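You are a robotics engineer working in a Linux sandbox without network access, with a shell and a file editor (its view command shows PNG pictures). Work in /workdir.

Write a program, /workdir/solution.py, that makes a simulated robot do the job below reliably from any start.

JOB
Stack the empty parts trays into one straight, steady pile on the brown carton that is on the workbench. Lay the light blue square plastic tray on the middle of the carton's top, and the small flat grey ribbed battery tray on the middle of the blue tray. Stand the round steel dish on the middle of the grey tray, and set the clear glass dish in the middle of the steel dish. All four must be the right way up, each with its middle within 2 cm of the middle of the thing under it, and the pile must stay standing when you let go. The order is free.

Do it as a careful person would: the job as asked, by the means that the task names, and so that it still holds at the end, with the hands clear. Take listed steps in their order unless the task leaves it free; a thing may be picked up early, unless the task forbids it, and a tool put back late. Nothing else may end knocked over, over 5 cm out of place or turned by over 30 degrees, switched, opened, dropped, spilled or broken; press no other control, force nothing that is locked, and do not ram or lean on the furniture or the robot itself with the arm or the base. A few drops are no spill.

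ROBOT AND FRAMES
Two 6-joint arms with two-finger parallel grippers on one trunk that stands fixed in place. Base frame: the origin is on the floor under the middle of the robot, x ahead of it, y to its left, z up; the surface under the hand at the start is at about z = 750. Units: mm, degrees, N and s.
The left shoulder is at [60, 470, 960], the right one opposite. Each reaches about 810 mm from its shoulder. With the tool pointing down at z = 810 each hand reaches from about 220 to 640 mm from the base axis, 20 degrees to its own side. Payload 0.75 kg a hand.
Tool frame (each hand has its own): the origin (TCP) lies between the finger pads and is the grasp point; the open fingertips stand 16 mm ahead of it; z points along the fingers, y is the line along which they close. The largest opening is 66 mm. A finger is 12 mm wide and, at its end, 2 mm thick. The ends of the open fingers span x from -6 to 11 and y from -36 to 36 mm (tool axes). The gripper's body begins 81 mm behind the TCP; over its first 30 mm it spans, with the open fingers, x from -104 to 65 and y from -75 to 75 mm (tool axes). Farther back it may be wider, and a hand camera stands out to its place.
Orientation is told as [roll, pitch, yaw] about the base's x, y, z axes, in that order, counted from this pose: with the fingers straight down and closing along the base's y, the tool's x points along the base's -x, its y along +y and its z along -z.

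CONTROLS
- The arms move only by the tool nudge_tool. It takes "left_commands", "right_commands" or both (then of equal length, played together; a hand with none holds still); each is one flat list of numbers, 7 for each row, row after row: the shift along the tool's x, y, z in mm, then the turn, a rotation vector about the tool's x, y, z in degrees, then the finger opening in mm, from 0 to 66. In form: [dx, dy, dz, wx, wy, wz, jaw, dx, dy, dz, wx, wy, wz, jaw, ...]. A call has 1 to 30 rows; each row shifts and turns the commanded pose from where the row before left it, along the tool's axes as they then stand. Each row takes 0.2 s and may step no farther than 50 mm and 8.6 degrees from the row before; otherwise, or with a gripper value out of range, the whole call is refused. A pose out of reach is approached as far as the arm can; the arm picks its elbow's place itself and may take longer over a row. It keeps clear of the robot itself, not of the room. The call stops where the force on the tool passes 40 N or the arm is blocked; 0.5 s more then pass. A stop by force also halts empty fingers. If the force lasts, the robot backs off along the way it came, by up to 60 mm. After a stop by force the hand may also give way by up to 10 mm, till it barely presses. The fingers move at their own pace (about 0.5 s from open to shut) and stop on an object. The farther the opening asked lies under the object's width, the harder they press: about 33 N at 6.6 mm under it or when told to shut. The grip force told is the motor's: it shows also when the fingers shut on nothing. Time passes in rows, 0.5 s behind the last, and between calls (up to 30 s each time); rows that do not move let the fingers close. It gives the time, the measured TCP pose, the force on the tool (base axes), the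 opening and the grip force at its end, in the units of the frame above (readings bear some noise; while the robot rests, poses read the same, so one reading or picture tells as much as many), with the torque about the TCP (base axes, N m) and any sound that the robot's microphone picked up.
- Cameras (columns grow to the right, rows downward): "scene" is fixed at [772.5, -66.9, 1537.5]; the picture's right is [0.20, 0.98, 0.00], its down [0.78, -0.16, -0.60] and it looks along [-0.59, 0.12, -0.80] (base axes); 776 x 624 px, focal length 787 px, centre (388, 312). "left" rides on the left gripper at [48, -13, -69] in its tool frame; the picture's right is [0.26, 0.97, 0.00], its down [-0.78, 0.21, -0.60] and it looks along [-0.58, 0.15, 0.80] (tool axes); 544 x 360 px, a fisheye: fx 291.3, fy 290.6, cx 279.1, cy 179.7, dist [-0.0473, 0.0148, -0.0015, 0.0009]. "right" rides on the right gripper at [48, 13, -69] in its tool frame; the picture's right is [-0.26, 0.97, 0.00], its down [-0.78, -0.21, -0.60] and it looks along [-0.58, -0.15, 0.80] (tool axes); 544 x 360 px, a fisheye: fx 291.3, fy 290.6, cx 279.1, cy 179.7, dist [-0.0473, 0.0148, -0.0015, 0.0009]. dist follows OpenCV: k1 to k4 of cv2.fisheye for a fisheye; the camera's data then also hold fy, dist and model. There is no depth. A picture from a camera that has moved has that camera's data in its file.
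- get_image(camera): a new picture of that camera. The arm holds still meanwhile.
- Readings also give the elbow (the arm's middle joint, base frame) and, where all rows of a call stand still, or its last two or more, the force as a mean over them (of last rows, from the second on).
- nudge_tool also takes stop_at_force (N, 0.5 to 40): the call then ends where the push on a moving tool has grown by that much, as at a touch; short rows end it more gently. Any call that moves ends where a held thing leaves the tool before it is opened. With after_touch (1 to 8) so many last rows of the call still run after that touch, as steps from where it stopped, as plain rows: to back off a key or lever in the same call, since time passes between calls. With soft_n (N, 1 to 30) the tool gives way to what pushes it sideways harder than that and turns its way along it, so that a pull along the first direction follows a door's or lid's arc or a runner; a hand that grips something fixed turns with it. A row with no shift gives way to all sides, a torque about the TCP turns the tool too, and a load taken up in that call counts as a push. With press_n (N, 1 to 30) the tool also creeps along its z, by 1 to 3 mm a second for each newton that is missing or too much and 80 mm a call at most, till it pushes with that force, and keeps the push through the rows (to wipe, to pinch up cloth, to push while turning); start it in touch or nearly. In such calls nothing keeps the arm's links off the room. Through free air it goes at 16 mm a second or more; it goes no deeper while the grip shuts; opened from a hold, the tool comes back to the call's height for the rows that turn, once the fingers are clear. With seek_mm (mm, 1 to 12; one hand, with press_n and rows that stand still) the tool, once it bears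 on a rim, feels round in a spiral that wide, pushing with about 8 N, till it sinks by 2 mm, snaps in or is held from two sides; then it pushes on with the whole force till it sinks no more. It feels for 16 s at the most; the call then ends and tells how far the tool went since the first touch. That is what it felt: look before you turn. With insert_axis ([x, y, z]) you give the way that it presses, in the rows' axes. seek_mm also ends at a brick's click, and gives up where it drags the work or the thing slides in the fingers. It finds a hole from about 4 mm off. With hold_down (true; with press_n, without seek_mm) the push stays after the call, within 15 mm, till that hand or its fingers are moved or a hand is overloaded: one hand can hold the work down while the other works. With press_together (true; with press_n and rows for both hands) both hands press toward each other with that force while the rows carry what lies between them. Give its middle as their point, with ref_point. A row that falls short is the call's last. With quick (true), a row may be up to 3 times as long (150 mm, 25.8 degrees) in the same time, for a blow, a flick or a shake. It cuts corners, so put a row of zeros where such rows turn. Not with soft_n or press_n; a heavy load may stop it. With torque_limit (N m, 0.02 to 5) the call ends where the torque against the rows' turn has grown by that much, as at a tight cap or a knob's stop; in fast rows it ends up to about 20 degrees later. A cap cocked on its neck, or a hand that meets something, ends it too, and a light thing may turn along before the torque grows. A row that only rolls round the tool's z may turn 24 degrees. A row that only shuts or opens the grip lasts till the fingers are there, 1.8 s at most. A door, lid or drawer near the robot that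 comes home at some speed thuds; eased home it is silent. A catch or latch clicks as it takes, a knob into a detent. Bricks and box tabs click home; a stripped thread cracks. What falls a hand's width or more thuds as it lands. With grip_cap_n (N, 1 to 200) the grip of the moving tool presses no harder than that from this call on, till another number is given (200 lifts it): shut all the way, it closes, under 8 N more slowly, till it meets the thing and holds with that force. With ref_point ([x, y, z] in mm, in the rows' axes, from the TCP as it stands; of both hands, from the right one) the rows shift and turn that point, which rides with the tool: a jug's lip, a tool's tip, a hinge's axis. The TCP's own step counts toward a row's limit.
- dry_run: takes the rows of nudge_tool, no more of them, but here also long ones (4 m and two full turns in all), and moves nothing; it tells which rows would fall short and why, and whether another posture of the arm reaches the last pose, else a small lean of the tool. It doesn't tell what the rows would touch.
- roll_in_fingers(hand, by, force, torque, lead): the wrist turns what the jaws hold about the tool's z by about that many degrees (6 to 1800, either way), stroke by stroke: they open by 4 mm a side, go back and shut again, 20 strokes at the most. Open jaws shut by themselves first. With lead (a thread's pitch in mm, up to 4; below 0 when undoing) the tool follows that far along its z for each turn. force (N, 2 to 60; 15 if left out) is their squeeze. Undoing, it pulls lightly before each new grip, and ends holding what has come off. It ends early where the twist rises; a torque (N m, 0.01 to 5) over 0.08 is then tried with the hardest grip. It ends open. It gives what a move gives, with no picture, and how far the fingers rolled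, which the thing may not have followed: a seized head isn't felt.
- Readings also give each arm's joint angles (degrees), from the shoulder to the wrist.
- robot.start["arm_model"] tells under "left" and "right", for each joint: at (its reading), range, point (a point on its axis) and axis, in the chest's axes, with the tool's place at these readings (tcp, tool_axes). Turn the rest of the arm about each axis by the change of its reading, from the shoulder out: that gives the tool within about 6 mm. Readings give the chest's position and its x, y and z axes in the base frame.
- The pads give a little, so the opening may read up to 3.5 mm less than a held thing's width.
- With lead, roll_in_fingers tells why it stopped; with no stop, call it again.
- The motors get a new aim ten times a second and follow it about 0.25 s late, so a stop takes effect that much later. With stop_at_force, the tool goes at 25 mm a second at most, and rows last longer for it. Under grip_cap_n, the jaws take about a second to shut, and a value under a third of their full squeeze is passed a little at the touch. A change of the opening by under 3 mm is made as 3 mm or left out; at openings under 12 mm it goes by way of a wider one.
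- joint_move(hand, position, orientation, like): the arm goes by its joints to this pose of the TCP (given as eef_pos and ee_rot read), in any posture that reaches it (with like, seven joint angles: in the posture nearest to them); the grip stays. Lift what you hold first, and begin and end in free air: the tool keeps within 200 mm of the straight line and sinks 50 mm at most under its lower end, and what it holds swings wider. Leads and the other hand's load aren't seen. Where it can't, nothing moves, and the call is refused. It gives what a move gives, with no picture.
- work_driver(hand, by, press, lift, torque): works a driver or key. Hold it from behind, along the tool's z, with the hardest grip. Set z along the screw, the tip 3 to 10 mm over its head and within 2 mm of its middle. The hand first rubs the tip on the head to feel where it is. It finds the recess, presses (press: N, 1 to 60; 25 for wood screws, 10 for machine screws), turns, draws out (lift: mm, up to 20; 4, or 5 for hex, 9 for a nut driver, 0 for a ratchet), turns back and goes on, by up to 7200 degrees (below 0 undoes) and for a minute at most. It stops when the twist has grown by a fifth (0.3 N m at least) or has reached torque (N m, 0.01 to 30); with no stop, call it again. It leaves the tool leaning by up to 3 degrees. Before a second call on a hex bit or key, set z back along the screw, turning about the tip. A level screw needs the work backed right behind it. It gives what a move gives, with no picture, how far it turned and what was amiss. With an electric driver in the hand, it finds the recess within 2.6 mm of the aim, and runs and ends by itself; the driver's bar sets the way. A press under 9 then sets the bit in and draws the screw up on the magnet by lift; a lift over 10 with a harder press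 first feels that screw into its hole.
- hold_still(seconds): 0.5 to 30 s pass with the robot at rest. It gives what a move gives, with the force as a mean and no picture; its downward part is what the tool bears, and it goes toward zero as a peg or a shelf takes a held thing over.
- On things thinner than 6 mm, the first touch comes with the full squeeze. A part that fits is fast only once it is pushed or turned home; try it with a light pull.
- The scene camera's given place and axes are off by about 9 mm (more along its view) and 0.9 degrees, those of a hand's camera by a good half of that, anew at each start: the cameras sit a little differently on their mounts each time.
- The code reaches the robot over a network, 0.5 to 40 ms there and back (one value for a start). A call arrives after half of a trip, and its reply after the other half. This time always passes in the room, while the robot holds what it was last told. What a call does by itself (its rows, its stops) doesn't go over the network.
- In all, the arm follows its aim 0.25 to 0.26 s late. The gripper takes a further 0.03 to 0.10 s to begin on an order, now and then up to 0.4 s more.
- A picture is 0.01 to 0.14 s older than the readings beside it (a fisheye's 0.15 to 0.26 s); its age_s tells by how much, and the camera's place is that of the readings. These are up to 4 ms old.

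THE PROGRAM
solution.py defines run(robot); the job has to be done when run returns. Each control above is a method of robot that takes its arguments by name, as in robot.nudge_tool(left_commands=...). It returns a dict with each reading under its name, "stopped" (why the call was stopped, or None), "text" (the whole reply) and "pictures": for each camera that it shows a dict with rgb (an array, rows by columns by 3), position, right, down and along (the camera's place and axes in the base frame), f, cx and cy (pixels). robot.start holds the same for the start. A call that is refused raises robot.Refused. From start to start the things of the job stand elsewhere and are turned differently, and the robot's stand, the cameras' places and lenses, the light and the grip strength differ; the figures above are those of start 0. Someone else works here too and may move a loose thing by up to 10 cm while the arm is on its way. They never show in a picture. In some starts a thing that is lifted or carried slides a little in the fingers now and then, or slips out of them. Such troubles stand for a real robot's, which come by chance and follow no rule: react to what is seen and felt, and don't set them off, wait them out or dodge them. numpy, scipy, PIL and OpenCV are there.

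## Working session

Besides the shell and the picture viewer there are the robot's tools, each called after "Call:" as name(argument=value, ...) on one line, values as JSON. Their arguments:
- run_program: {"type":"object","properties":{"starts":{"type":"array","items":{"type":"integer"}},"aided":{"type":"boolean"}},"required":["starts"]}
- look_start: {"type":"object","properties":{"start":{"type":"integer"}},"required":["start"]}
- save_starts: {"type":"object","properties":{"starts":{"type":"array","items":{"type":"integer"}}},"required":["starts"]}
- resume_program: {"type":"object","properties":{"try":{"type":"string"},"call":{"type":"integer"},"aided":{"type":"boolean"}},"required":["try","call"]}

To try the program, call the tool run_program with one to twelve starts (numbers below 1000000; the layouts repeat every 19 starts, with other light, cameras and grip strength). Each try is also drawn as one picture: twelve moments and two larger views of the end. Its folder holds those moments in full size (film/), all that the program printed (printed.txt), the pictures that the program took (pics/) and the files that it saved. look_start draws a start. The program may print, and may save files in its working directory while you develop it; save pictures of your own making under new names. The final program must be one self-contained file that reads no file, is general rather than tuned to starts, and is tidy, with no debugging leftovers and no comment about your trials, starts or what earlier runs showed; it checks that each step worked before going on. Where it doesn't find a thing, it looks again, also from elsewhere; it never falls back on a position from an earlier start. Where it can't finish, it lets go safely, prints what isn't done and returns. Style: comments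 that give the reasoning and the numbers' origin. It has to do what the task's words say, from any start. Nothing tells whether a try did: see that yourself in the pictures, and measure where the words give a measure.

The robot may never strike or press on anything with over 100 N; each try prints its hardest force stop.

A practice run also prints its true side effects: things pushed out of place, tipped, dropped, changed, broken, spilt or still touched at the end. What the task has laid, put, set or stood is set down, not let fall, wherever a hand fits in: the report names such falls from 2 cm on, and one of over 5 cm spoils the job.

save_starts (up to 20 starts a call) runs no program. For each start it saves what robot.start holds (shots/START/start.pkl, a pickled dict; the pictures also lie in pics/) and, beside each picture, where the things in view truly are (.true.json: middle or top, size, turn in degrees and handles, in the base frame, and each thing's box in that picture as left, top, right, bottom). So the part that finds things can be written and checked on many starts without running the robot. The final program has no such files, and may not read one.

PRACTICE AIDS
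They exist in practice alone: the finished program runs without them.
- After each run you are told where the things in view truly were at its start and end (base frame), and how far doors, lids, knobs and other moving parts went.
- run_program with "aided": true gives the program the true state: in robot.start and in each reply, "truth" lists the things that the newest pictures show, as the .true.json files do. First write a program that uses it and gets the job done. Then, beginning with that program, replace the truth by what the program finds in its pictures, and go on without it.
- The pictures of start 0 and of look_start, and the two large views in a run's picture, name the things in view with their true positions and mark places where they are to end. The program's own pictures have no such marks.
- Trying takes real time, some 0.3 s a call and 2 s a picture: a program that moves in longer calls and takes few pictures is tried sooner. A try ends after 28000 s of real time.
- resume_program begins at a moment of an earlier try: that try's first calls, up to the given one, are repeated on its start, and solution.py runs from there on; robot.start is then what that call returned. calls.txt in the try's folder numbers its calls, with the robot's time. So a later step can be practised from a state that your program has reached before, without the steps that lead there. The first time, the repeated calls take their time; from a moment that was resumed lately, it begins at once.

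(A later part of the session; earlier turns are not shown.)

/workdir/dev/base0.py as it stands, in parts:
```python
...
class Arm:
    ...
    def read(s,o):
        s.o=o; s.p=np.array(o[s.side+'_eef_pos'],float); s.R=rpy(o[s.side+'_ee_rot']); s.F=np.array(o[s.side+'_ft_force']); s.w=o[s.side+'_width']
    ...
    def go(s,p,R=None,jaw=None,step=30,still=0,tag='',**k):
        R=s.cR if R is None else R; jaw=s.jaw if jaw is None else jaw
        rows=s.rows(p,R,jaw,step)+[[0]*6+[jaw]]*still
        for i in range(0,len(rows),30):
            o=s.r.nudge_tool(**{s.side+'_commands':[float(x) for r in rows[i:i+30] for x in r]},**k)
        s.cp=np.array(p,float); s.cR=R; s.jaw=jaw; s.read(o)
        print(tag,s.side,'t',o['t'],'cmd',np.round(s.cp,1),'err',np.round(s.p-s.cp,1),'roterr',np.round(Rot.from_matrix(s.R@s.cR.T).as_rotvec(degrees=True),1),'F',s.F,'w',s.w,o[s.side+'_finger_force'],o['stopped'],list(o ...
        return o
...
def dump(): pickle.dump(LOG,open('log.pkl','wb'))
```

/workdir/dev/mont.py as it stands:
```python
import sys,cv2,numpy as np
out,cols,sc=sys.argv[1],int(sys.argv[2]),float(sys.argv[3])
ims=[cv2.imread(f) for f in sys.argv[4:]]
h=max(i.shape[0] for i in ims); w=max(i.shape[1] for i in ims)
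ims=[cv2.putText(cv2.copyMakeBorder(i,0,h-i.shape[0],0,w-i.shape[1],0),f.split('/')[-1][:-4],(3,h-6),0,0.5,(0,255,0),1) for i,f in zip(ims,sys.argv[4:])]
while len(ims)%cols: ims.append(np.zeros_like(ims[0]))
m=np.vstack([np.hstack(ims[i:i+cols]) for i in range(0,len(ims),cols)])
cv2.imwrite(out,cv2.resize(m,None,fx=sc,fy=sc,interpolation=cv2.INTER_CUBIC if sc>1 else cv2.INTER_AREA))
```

```bash
cd /workdir; cat > dev/kin0.py <<'E'
import numpy as np,pickle,sys
from scipy.spatial.transform import Rotation as Rot
R0=np.diag([-1.,1,-1])
def rpy(r): return Rot.from_euler('xyz',r,degrees=True).as_matrix()@R0
class Kin:
    def __init__(s,start,side):
        m=start['arm_model'][side]; s.J=[0,1,3,4,5,6]
        s.at=np.array(m['at'])[s.J]; s.pt=np.array(m['point'])[s.J]+[0,0,960]; s.ax=np.array(m['axis'])[s.J]; s.ax/=np.linalg.norm(s.ax,axis=1)[:,None]
        s.p=np.array(m['tcp'])+[0,0,960]; s.R=Rot.from_matrix(np.array(m['tool_axes']).T).as_matrix()
    def fk(s,q):
        p,R=s.p,s.R
        for i in range(5,-1,-1):
            r=Rot.from_rotvec(s.ax[i]*(q[i]-s.at[i]),degrees=True).as_matrix()
            p=s.pt[i]+r@(p-s.pt[i]); R=r@R
        return p,R
    def err(s,q,p,R):
        a,b=s.fk(q); return np.r_[p-a,Rot.from_matrix(R@b.T).as_rotvec(degrees=True)]
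    def ik(s,p,R,q):
        q=np.array(q,float)
        for _ in range(20):
            e=s.err(q,p,R); J=np.column_stack([(e-s.err(q+d,p,R))/0.01 for d in np.eye(6)*0.01])
            q+=np.clip(np.linalg.solve(J,e),-10,10)
            if abs(e).max()<1e-3:break
        return q
if __name__=='__main__':
  np.set_printoptions(precision=1,suppress=True,linewidth=200)
  for run in sys.argv[1:]:
    L=pickle.load(open(run+'/log.pkl','rb')); st=L[0][2]; K={s:Kin(st,s) for s in('left','right')}; prev=None
    for tag,side,o in L[1:]:
        if tag=='jaw': continue
        r=o['read']; q=np.array(r[side+'_joint angles'])[K[side].J]
        qc=K[side].ik(*o['cmd'],q)
        print(side[0],tag[:6],'fkerr',K[side].err(q,np.array(r[side+'_eef_pos']),rpy(r[side+'_ee_rot']))[:3],'q',q,'dq',qc-prev if prev is not None else '','lag',np.array2string(qc-q,precision=2)); prev=qc
E
python3 dev/kin0.py runs/003_start0 | cut -c1-190 | sed -n '8,26p;40,50p'
```

```text
l survey fkerr [-0.3  0.2 -0.2] q [ 40.6  28.9  82.4  25.1  51.3 -56.6] dq [ -9.1 -11.4  24.5  26.8 -22.7 -66.6] lag [-0.03 -1.29  0.03  0.16  0.05 -0.18]
l survey fkerr [-0.1 -0.2 -0.1] q [ 47.2  44.7  47.1   1.6  85.6 -33.3] dq [  6.8  17.4 -35.4 -23.7  34.2  23.8] lag [ 0.22  0.34 -0.05 -0.07 -0.04  0.32]
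l survey fkerr [-0.3 -0.4 -0.4] q [ 47.9  45.9  47.2   0.   85.8 -24.3] dq [ 0.8  1.6  0.4 -1.4  0.2  9.2] lag [ 0.31  0.71  0.27  0.09 -0.06  0.47]
l survey fkerr [0.2 0.3 0.4] q [ 43.   31.2  76.5  14.9  56.1 -41.3] dq [ -5.3 -17.2  29.7  15.2 -30.  -17.9] lag [-0.11 -1.82  0.71  0.38 -0.33 -0.39]
l survey fkerr [0.4 0.5 0.2] q [ 53.4  33.   71.7 -11.4  64.7  47.6] dq [ 10.6   4.1  -5.8 -26.5   8.9  89.1] lag [ 0.08  0.52 -0.24  0.21 -0.05 -0.21]
l survey fkerr [ 0.   0.3 -0.3] q [ 61.2  20.1  99.9 -32.3  43.   65. ] dq [  7.8 -14.7  28.9 -21.2 -22.2  17.8] lag [ 0.1  -1.3   0.49 -0.04 -0.56  0.22]
l survey fkerr [0.  0.3 0.5] q [50.8 43.8 49.4 -1.6 84.8 34.8] dq [-10.5  24.7 -49.9  31.1  41.9 -30.7] lag [-0.04 -0.33  1.06  0.38 -0.5  -0.25]
l survey fkerr [0.2 0.2 0.1] q [52.  43.2 60.6 -2.7 72.2 22.9] dq [  1.4  -2.4  10.9  -1.2 -12.5 -12.1] lag [ 0.15 -2.09  0.75  0.27 -0.4  -0.41]
l survey fkerr [ 0.3 -0.4  0.4] q [ 41.4  33.9  78.9  19.4  55.1 -56.6] dq [-10.9  -9.1  18.3  22.3 -17.1 -79.7] lag [-0.15 -1.9   0.78  0.51 -0.43 -0.65]
l step fkerr [-0.1 -0.5 -0.3] q [ 41.3  32.2  77.6  18.7  58.1 -55.8] dq [ 0.  -1.7 -2.1 -0.8  3.6  1.5] lag [-0.05 -1.91 -0.02  0.37  0.17  0.08]
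l step fkerr [-0.6 -0.1 -0.5] q [ 41.1  32.2  79.4  19.4  54.9 -57.2] dq [-0.   1.7  2.1  0.8 -3.6 -1.5] lag [ 0.15 -0.2   0.28  0.51 -0.23 -0.05]
l step fkerr [ 0.3 -0.2  0.7] q [ 39.9  32.1  82.2  20.1  54.2 -59. ] dq [-1.4 -1.8  3.1  0.7 -0.8 -2. ] lag [-0.   -1.9   0.61  0.48 -0.35 -0.26]
l step fkerr [-0.5 -0.4 -0.3] q [ 40.9  32.   79.8  19.6  54.5 -57.4] dq [ 1.4  1.8 -3.1 -0.7  0.8  2. ] lag [ 0.35  0.   -0.12  0.31  0.17  0.15]
l step fkerr [-0.7 -0.4  0. ] q [ 42.1  31.7  82.9  19.6  53.  -56.8] dq [ 1.2 -2.1  3.6  0.1 -1.8  0.6] lag [ 0.33 -1.75  0.36  0.39 -0.14  0.18]
l step fkerr [-0.2 -0.5  0.6] q [ 41.3  31.7  80.5  19.6  54.1 -57.1] dq [-1.2  2.1 -3.6 -0.1  1.8 -0.6] lag [-0.05  0.3  -0.82  0.31  0.57 -0.15]
l board  fkerr [0.  0.4 0.3] q [ 30.5  15.3 103.5   0.3  61.9  30.3] dq [-10.8 -18.2  24.4 -19.9   7.5  87.6] lag [-0.05 -1.49  0.59 -0.27  0.24  0.1 ]
l board  fkerr [ 0.  -0.2  0. ] q [ 43.2   1.5 128.7 -30.1  36.   66.1] dq [ 12.7 -13.5  25.1 -29.9 -26.7  34.9] lag [-0.07 -1.19  0.54  0.28 -0.55 -0.77]
l glass  fkerr [ 0.1 -0.3  0.2] q [ 55.3  19.8 100.6  -0.4  59.2  55.8] dq [ 12.6  20.3 -29.   29.9  23.7  -9.7] lag [ 0.39  0.83 -0.33  0.45 -0.07 -0.18]
l glass  fkerr [ 0.2 -0.2  0.3] q [ 72.1  16.6 115.2 -34.2  47.   95.8] dq [ 16.8  -5.5  15.4 -33.8 -12.7  39.8] lag [ 0.34 -1.43  0.5   0.47 -0.58 -0.36]
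r survey fkerr [-0.3 -0.1 -0.2] q [ 59.3  50.4  45.2 -11.   70.5  38.9] dq [ -0.6   6.6 -15.7   7.7  17.4  -2.6] lag [ 0.01  0.28  0.34  0.38 -0.15  0.02]
r survey fkerr [ 0.5 -0.2  0.5] q [ 51.   47.5  54.1  13.8  53.6 -29.1] dq [ -8.4  -4.4   8.1  24.6 -16.6 -68.1] lag [-0.11 -1.18 -0.45  0.13  0.2  -0.13]
r survey fkerr [-0.2  0.   0.1] q [58.2 48.1 49.5 -9.8 68.4 35.6] dq [  7.5   1.9  -3.8 -23.7  14.4  65. ] lag [ 0.14  0.13  0.33  0.04 -0.21  0.19]
r step fkerr [-0.2  0.1 -0.2] q [58.2 48.1 46.  -9.8 72.6 35.3] dq [-0.  -0.8 -3.3  0.2  4.  -0.7] lag [ 0.14 -0.68  0.56  0.29 -0.39 -0.24]
r step fkerr [-0.6  0.2  0. ] q [58.2 48.2 48.9 -9.9 68.7 35.7] dq [ 0.   0.8  3.3 -0.2 -4.   0.7] lag [ 0.14  0.03  0.93  0.14 -0.51  0.09]
r step fkerr [ 0.3  0.1 -0.1] q [59.  52.4 41.4 -9.9 72.3 35.7] dq [ 0.8  4.2 -8.   0.   3.9  0.1] lag [ 0.13  0.04  0.43  0.18 -0.24  0.23]
r step fkerr [ 0.3 -0.  -0.3] q [58.5 50.7 48.9 -9.9 68.7 35.7] dq [-0.8 -4.2  8.  -0.  -3.9 -0.1] lag [-0.16 -2.47  0.93  0.14 -0.51  0.09]
r step fkerr [ 0.3 -0.3  0. ] q [ 59.5  48.5  53.1 -10.3  66.9  37.4] dq [ 1.3 -2.2  4.1 -0.5 -1.7  1.8] lag [ 0.17 -2.46  0.85  0.07 -0.38  0.15]
r step fkerr [ 0.2 -0.4 -0.5] q [ 58.5  48.4  49.1 -10.1  68.6  36. ] dq [-1.3  2.2 -4.1  0.5  1.7 -1.8] lag [-0.16 -0.17  0.73  0.34 -0.41 -0.21]
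r batter fkerr [0.1 0.4 0.4] q [58.8 30.8 87.9 -0.2 62.5 58.5] dq [  0.8 -19.1  38.7   9.8  -5.8  23.3] lag [ 0.31 -1.66  0.63  0.24 -0.15  0.54]
r batter fkerr [-0.3  0.  -0. ] q [ 74.   25.5 103.4 -32.5  50.2  94.8] dq [ 15.3  -5.1  15.3 -32.2 -12.6  35.9] lag [ 0.37 -1.49  0.46  0.33 -0.47  0.12]
```

```bash
cd /workdir; P=runs/003_start0/pics; ls $P | grep left.png | tail -9 | tr '\n' ' '; ls $P | grep right.png | tail -9 | tr '\n' ' '; L=($(ls $P/*left.png | tail -9)); R=($(ls $P/*right.png | tail -9)); python3 dev/mont.py pics/a.png 3 1 ${L[0]} ${L[2]} ${L[4]} ${L[6]} ${R[0]} ${R[2]} ${R[4]} ${R[5]} ${R[7]}
```

```text
068_left.png 070_left.png 072_left.png 075_left.png 077_left.png 079_left.png 082_left.png 084_left.png 086_left.png 154_right.png 157_right.png 159_right.png 161_right.png 163_right.png 165_right.png 168_right.png 170_right.png 172_right.png 
```

View /workdir/pics/a.png

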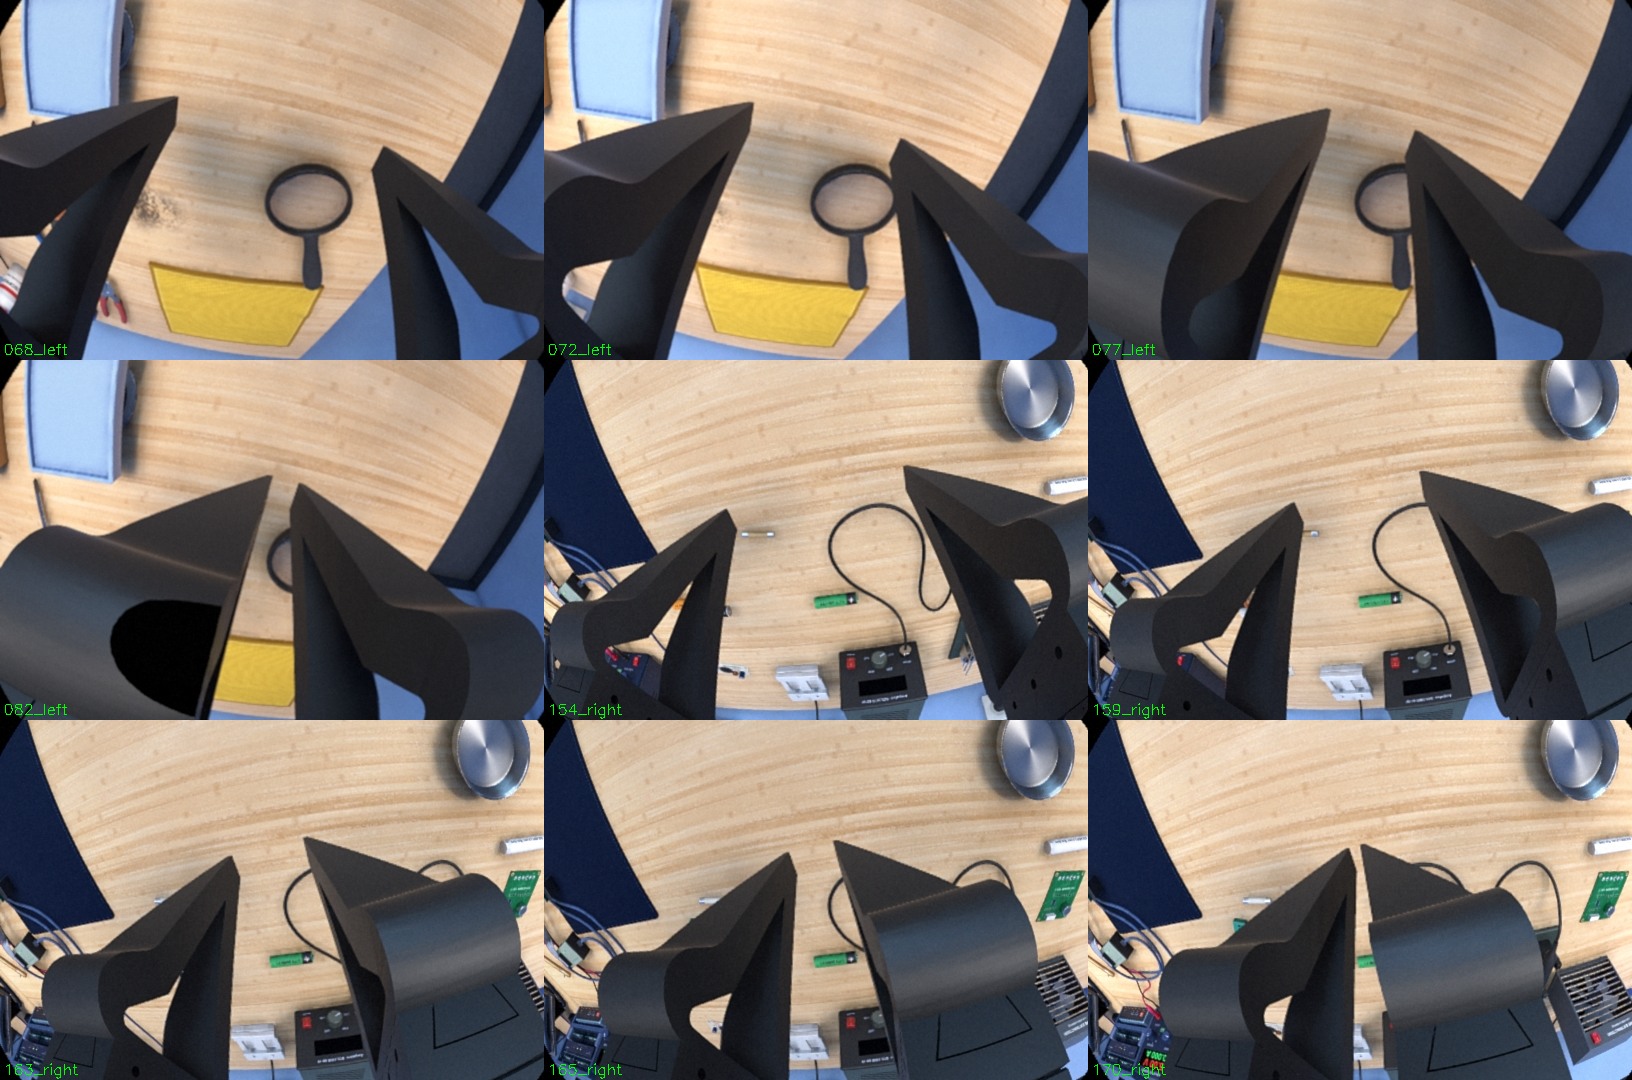

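```bash
cd /workdir; cat > dev/core.py <<'E'
import numpy as np, cv2
from scipy.spatial.transform import Rotation as Rot

def turn(v):
    return Rot.from_rotvec(v, degrees=True).as_matrix()

class View:
    def __init__(self, pic):
        self.rgb = pic['rgb']
        self.log = cv2.GaussianBlur(np.log(self.rgb.astype(np.float32) + 16), (0, 0), 0.7)
        self.pos = np.array(pic['position'], float)
        self.axes = np.column_stack([pic['right'], pic['down'], pic['along']])
        self.f = np.array([pic['f'], pic.get('fy', pic['f'])])
        self.c = np.array([pic['cx'], pic['cy']])
        self.dist = pic['dist'] if pic.get('model') == 'fisheye' else None
        self.hidden = np.zeros(self.rgb.shape[:2], np.uint8)
    def project(self, P):
        q = (P - self.pos) @ self.axes
        if self.dist is None:
            return self.c + self.f * q[..., :2] / np.maximum(q[..., 2:], 1)
        r = np.hypot(q[..., :1], q[..., 1:2]) + 1e-9
        a = np.arctan2(r, q[..., 2:])
        return self.c + self.f * q[..., :2] / r * a * np.polyval([*self.dist[::-1], 1], a * a)
    def ray(self, px):
        m = (np.array(px, float) - self.c) / self.f
        if self.dist is not None:
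            m = cv2.fisheye.undistortPoints(m.reshape(-1, 1, 2), np.eye(3), np.array(self.dist)).reshape(m.shape)
        v = np.concatenate([m, np.ones_like(m[..., :1])], -1) @ self.axes.T
        return v / np.linalg.norm(v, axis=-1, keepdims=True)
    def sample(self, img, px):
        px = px.astype(np.float32)
        return cv2.remap(img, px[..., 0], px[..., 1], cv2.INTER_LINEAR, borderMode=cv2.BORDER_REPLICATE)
E
cat > dev/fingerfit.py <<'E'
import sys; sys.path.insert(0,'dev')
from core import *; from kin0 import rpy
import pickle,glob
from scipy.optimize import least_squares
np.set_printoptions(precision=2,suppress=True,linewidth=200)
def toolview(pic,p,R):
    v=View(pic); v.pos=R.T@(v.pos-p); v.axes=R.T@v.axes; return v
data=[] # (camid, view, width)
cams=[]
for s in range(19):
    S=pickle.load(open(f'shots/{s}/start.pkl','rb'))
    for side in ('left','right'):
        cams.append((s,side)); data.append((len(cams)-1,toolview(S['pictures'][side],np.array(S[side+'_eef_pos']),rpy(S[side+'_ee_rot'])),S[side+'_width']))
for s in (0,7,14):
    for tag,side,o in pickle.load(open(f'runs/003_start{s}/log.pkl','rb'))[1:]:
        if tag=='jaw' and o['read'][side+'_width']>6:
            r=o['read']; data.append((cams.index((s,side)),toolview(o['pictures'][side],np.array(r[side+'_eef_pos']),rpy(r[side+'_ee_rot'])),r[side+'_width']))
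print(np.array([d[1].pos for d in data[:6]]),data[0][1].axes.T,data[1][1].axes.T)
base=[(d[1].pos.copy(),d[1].axes.copy()) for d in data]
def lines(g,w,eye):
    xa,xb,zt,t0,y0,xc,yc,xd,yd=g; out=[]
    for s in(1,-1):
        h=w/2+y0
        A=np.array([xa,s*(h+t0),zt]);A1=np.array([xa,s*h,zt]);B=np.array([xb,s*h,zt]);C=np.array([xc,s*(h+yc),-24]);D=np.array([xd,s*(h+yd),-14])
        L=[(A,D,14),(A,A1,2)]
        if s*eye[1]<h-4: L+=[(A1,B,6),(B,C,14)]
        mid=np.array([3,s*(h+6),-5])
        for a,b,n in L:
            t=(np.linspace(0.12,0.88,n) if n>2 else np.array([.45,.55]))[:,None]; out.append((a+(b-a)*t,np.tile((b-a)/np.linalg.norm(b-a),(n,1)),np.tile(mid,(n,1))))
    return [np.vstack(x) for x in zip(*out)]
g=np.array([6,-6,16,2,0,-12,0,12,16.]); off=np.zeros((len(cams),6))
def setcam(i,o):
    v=data[i][1]; v.pos=base[i][0]+o[:3]; v.axes=turn(o[3:])@base[i][1]; return v
# init from the topmost dark pixel of each finger
for i in range(38):
    v=data[i][1]; dark=(v.rgb.max(2)<85).astype(np.uint8); dark=cv2.morphologyEx(dark,cv2.MORPH_OPEN,np.ones((3,3),np.uint8))
    best=None
    lum=-v.log.mean(2)
    for dx in np.arange(-10,11,2.):
      for dy in np.arange(-10,11,1.):
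        for dz in np.arange(-10,11,2.):
            setcam(i,np.array([dx,dy,dz,0,0,0])); 
            if best is None: P,T,M=lines(g,data[i][2],v.pos)
            a=v.project(P); t=v.project(P+T*.1)-a; n=t[:,::-1]*[1,-1]; n/=np.linalg.norm(n,axis=1)[:,None]; n*=np.sign(((v.project(M)-a)*n).sum(1))[:,None]
            sc=np.minimum(v.sample(lum,(a+4*n)[None])-v.sample(lum,(a-4*n)[None]),1).mean()
            if best is None or sc>best[0]: best=(sc,dx,dy,dz)
    off[i,:3]=best[1:]
for it,reach in enumerate((8,6,4,3,2,2)):
    obs=[]
    for i,(c,v,w) in enumerate(data):
        setcam(i,off[c]); eye=v.pos.copy(); P,T,M=lines(g,w,eye)
        a=v.project(P); t=v.project(P+T*.1)-a; n=t[:,::-1]*[1,-1]; n/=np.linalg.norm(n,axis=1)[:,None]; n*=np.sign(((v.project(M)-a)*n).sum(1))[:,None]
        k=np.arange(-reach-.5,reach+.6,.25); pr=v.sample(cv2.GaussianBlur(v.rgb.astype(np.float32).mean(2),(0,0),.7),a[:,None]+k[None,:,None]*n[:,None])
        gr=pr[:,:-4]-pr[:,4:]; j=gr.argmax(1); ok=gr.max(1)>12
        obs.append((eye,a+k[2:-2][j][:,None]*n,n,ok))
    def res(x):
        gg=x[:9]; o=x[9:].reshape(-1,6); r=[]
        for i,(c,v,w) in enumerate(data):
            setcam(i,o[c]); eye,e,n,ok=obs[i]; r.append(((v.project(lines(gg,w,eye)[0])-e)*n).sum(1)*ok/0.6)
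        return np.concatenate(r+[(o/[3,3,3,.35,.35,.35]).ravel()])
    x=np.r_[g,off.ravel()]
    from scipy.sparse import lil_matrix
    sp=lil_matrix((len(res(x)),len(x))); r0=0
    for i,(c,v,w) in enumerate(data):
        m=len(obs[i][1]); sp[r0:r0+m,:9]=1; sp[r0:r0+m,9+6*c:15+6*c]=1; r0+=m
    for j in range(off.size): sp[r0+j,9+j]=1
    s=least_squares(res,x,jac_sparsity=sp,loss='soft_l1',max_nfev=15,x_scale='jac'); g=s.x[:9]; off=s.x[9:].reshape(-1,6)
    print(g,np.median(abs(s.fun[:r0]))*.6,off.mean(0),off.std(0),flush=True)
print(np.abs(off).max(0)); print(off[[0,1,14,15,28,29]])
pickle.dump(dict(zip(cams,off)),open('dev/mounts.pkl','wb'))
ims=[]
for i in (0,3,42,50):
    c,v,w=data[i]; setcam(i,off[c]); im=cv2.resize(v.rgb[...,::-1],None,fx=3,fy=3)
    for p in v.project(lines(g,w,v.pos)[0]): cv2.circle(im,tuple(np.round(p*3+1).astype(int)),2,(0,0,255),-1)
    ims.append(im[240:700,400:1250])
cv2.imwrite('pics/a.png',np.vstack([np.hstack(ims[:2]),np.hstack(ims[2:])]))
E
time python3 dev/fingerfit.py
```

```text
[[ 47.46 -13.02 -69.14]
 [ 46.89  12.05 -69.82]
 [ 47.96 -13.   -69.26]
 [ 50.27  12.59 -67.99]
 [ 48.06 -12.59 -69.2 ]
 [ 48.61  12.61 -69.67]] [[ 0.26  0.97 -0.  ]
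 [-0.78  0.2  -0.6 ]
 [-0.58  0.15  0.8 ]] [[-0.26  0.97 -0.  ]
 [-0.77 -0.21 -0.6 ]
 [-0.58 -0.15  0.8 ]]Traceback (most recent call last):
  File "/workdir/dev/fingerfit.py", line 67, in <module>
    s=least_squares(res,x,jac_sparsity=sp,loss='soft_l1',max_nfev=15,x_scale='jac'); g=s.x[:9]; off=s.x[9:].reshape(-1,6)
    return func(*args, **kwargs)
    result = trf(vector_fun.fun, vector_fun.jac, x0, f0, J0, lb, ub, ftol, xtol,
                 gtol, max_nfev, x_scale, loss_function, tr_solver,
                 tr_options.copy(), verbose, callback=callback_wrapped)
    return trf_no_bounds(
        fun, jac, x0, f0, J0, ftol, xtol, gtol, max_nfev, x_scale,
        loss_function, tr_solver, tr_options, verbose, callback=callback)
    f_new = fun(x_new)
    self._update_fun()
    ~~~~~~~~~~~~~~~~^^
    self.f = self.fun_wrapped(xp_copy(self.x))
             ~~~~~~~~~~~~~~~~^^^^^^^^^^^^^^^^^
    return np.atleast_1d(self.fun(x))
                         ~~~~~~~~^^^
    return self.f(x, *self.args, **self.kwargs)
           ~~~~~~^^^^^^^^^^^^^^^^^^^^^^^^^^^^^^
  File "/workdir/dev/fingerfit.py", line 59, in res
    setcam(i,o[c]); eye,e,n,ok=obs[i]; r.append(((v.project(lines(gg,w,eye)[0])-e)*n).sum(1)*ok/0.6)
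                                                  ~~~~~~~~~~~~~~~~~~~~~~~~~~~~~^~
ValueError: operands could not be broadcast together with shapes (72,2) (52,2) 

real	0m30.678s
user	0m24.630s
sys	0m1.049s
```

View /workdir/pics/a.png

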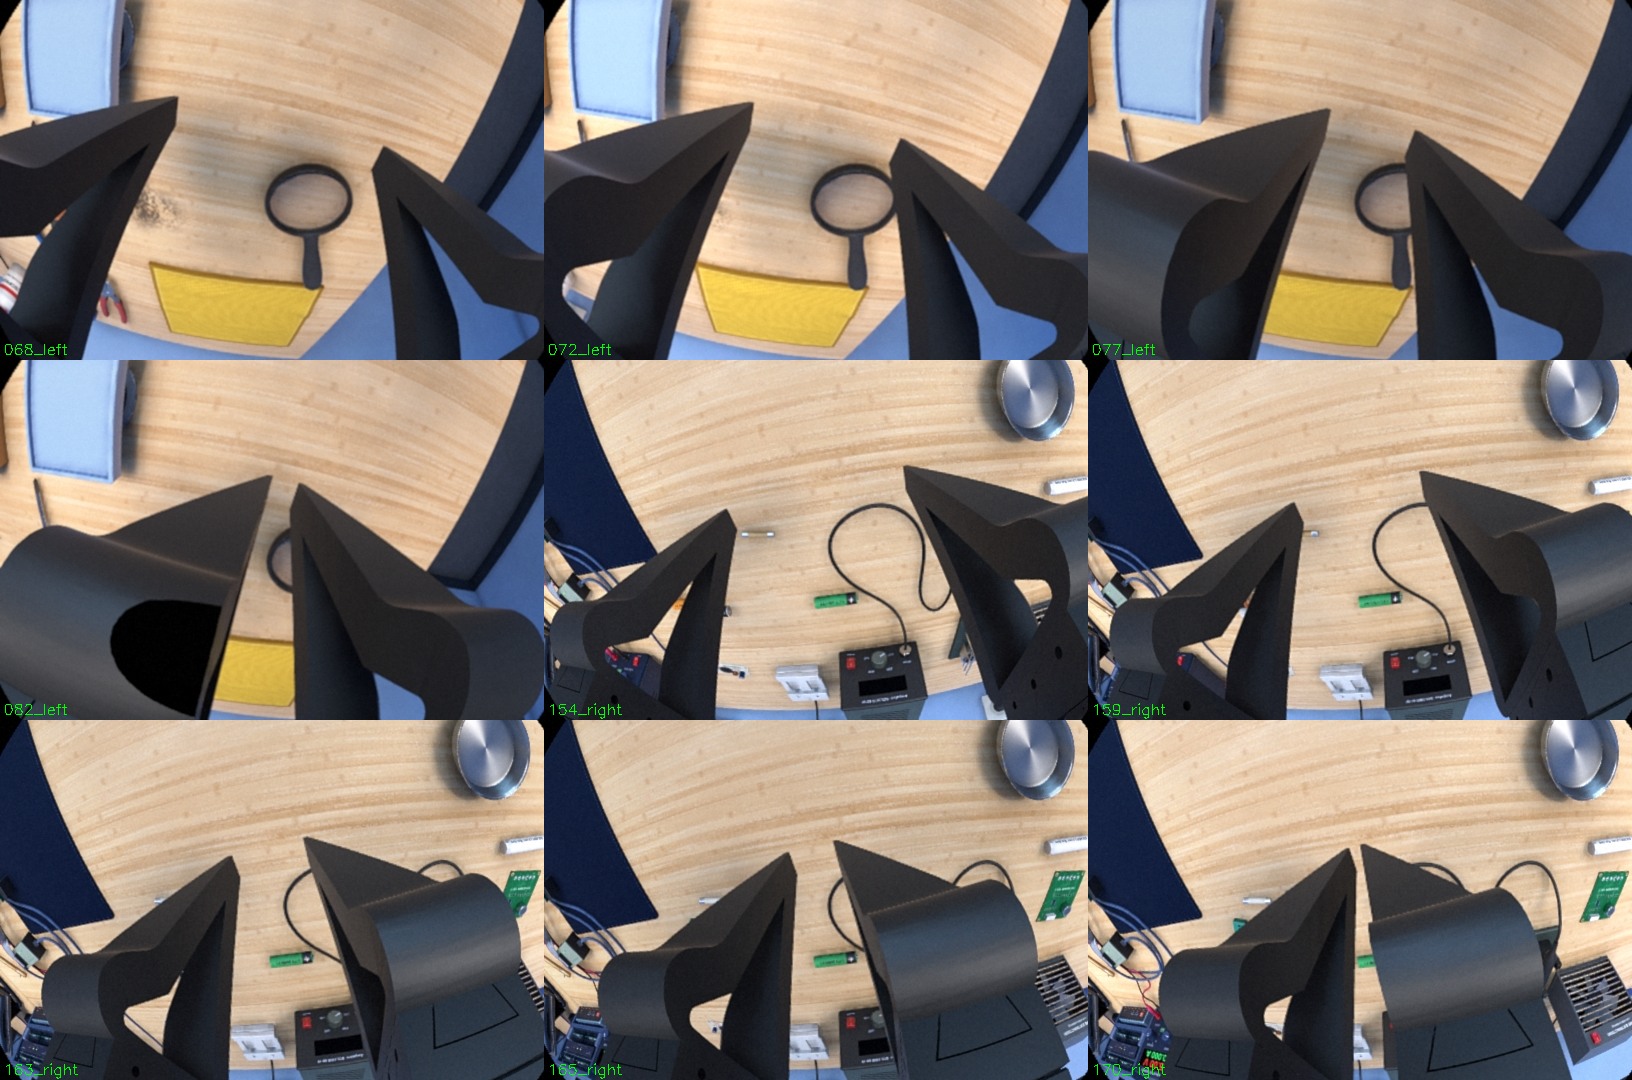

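```bash
cd /workdir; python3 - <<'E'
import re
s=open('dev/fingerfit.py').read()
s=s.replace("if s*eye[1]<h-4:","if s*eye[1]<w/2-4:")
s=s.replace("print(np.array([d[1].pos for d in data[:6]]),data[0][1].axes.T,data[1][1].axes.T)","""for side in('left','right'):
    ds=[d for d in data[38:] if cams[d[0]][1]==side]; mp=np.mean([d[1].pos for d in ds],0); mR=Rot.from_matrix([d[1].axes for d in ds]).mean().as_matrix()
    print(side,mp,np.std([d[1].pos for d in ds],0),np.array2string(mR.T,precision=4))
    for d in data:
        if cams[d[0]][1]==side: d[1].pos=mp; d[1].axes=mR""")
s=s.replace("s=least_squares(res,x,jac_sparsity=sp,loss='soft_l1',max_nfev=15,x_scale='jac'); g=s.x[:9]; off=s.x[9:].reshape(-1,6)",
"""from scipy.optimize._numdiff import approx_derivative
    for _ in range(4):
        f=res(x); J=approx_derivative(res,x,sparsity=sp,abs_step=1e-3,method='2-point').toarray(); w_=np.ones(len(f)); w_[:r0]=1/(1+(f[:r0]/(reach/1.5))**2)
        x=x-np.linalg.solve(J.T@(J*w_[:,None])+1e-2*np.eye(len(x)),J.T@(w_*f))
    g=x[:9]; off=x[9:].reshape(-1,6)""").replace("s.fun[:r0]","f[:r0]").replace("(8,6,4,3,2,2)","(10,8,6,4,3,2,2)")
open('dev/fingerfit.py','w').write(s)
E
rm pics/a.png; time python3 dev/fingerfit.py
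```

```text
left [ 47.64 -12.75 -69.18] [0.12 0.24 0.16] [[ 0.2556  0.9668 -0.0002]
 [-0.7753  0.2049 -0.5975]
 [-0.5776  0.1529  0.8019]]
right [ 47.25  12.52 -69.63] [0.37 0.51 0.16] [[-0.2561  0.9667 -0.0002]
 [-0.775  -0.2054 -0.5977]
 [-0.5778 -0.1529  0.8018]]
[  8.5   -1.57  16.41   1.81   0.01 -15.3    3.56  14.48  15.24] 0.21100257425992835 [-0.   -0.11  0.69  0.01  0.1  -0.04] [4.39 3.39 5.17 0.39 0.29 0.49]
[  8.4   -1.57  15.81   1.64  -0.02 -15.79   3.9   14.25  15.  ] 0.18410758999122245 [ 0.   -0.16  0.01 -0.02  0.   -0.05] [4.43 3.37 5.21 0.36 0.26 0.43]
[  8.4   -1.55  15.78   1.65  -0.02 -15.73   3.89  14.23  15.03] 0.21455881408805114 [-0.   -0.18  0.   -0.04  0.   -0.06] [4.44 3.33 5.14 0.33 0.26 0.43]
[  8.51  -1.42  15.21   1.64  -0.02 -15.41   3.85  14.23  14.75] 0.22152099236635922 [-0.   -0.   -0.15 -0.06  0.   -0.04] [4.69 3.41 5.2  0.23 0.23 0.35]
[  8.51  -1.4   15.33   1.65  -0.03 -15.45   3.86  14.24  14.82] 0.2071902859312004 [-0.    0.    0.02 -0.07  0.   -0.03] [4.7  3.46 5.3  0.24 0.24 0.3 ]
[  8.53  -1.4   15.27   1.66  -0.03 -15.45   3.87  14.24  14.81] 0.22456037702700946 [-0.    0.   -0.   -0.08  0.   -0.02] [4.68 3.45 5.33 0.23 0.22 0.3 ]
[  8.51  -1.42  15.31   1.65  -0.02 -15.42   3.85  14.25  14.77] 0.22690414616708252 [-0.   -0.01 -0.01 -0.09  0.   -0.03] [4.68 3.44 5.34 0.23 0.21 0.3 ]
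[12.66  9.08 11.16  0.6   0.48  0.63]
[[ -4.63   1.36   5.83  -0.1   -0.    -0.13]
 [  3.78   2.57  -6.51  -0.41  -0.22  -0.17]
 [ -0.21   1.26  -2.64   0.12   0.1   -0.6 ]
 [  0.45   2.57  -5.01   0.26   0.28   0.  ]
 [  1.97   4.45 -11.16  -0.11   0.07   0.19]
 [  7.43  -1.36  -6.85  -0.14  -0.43   0.27]]
real	0m46.942s
user	0m45.640s
sys	0m0.693s
```

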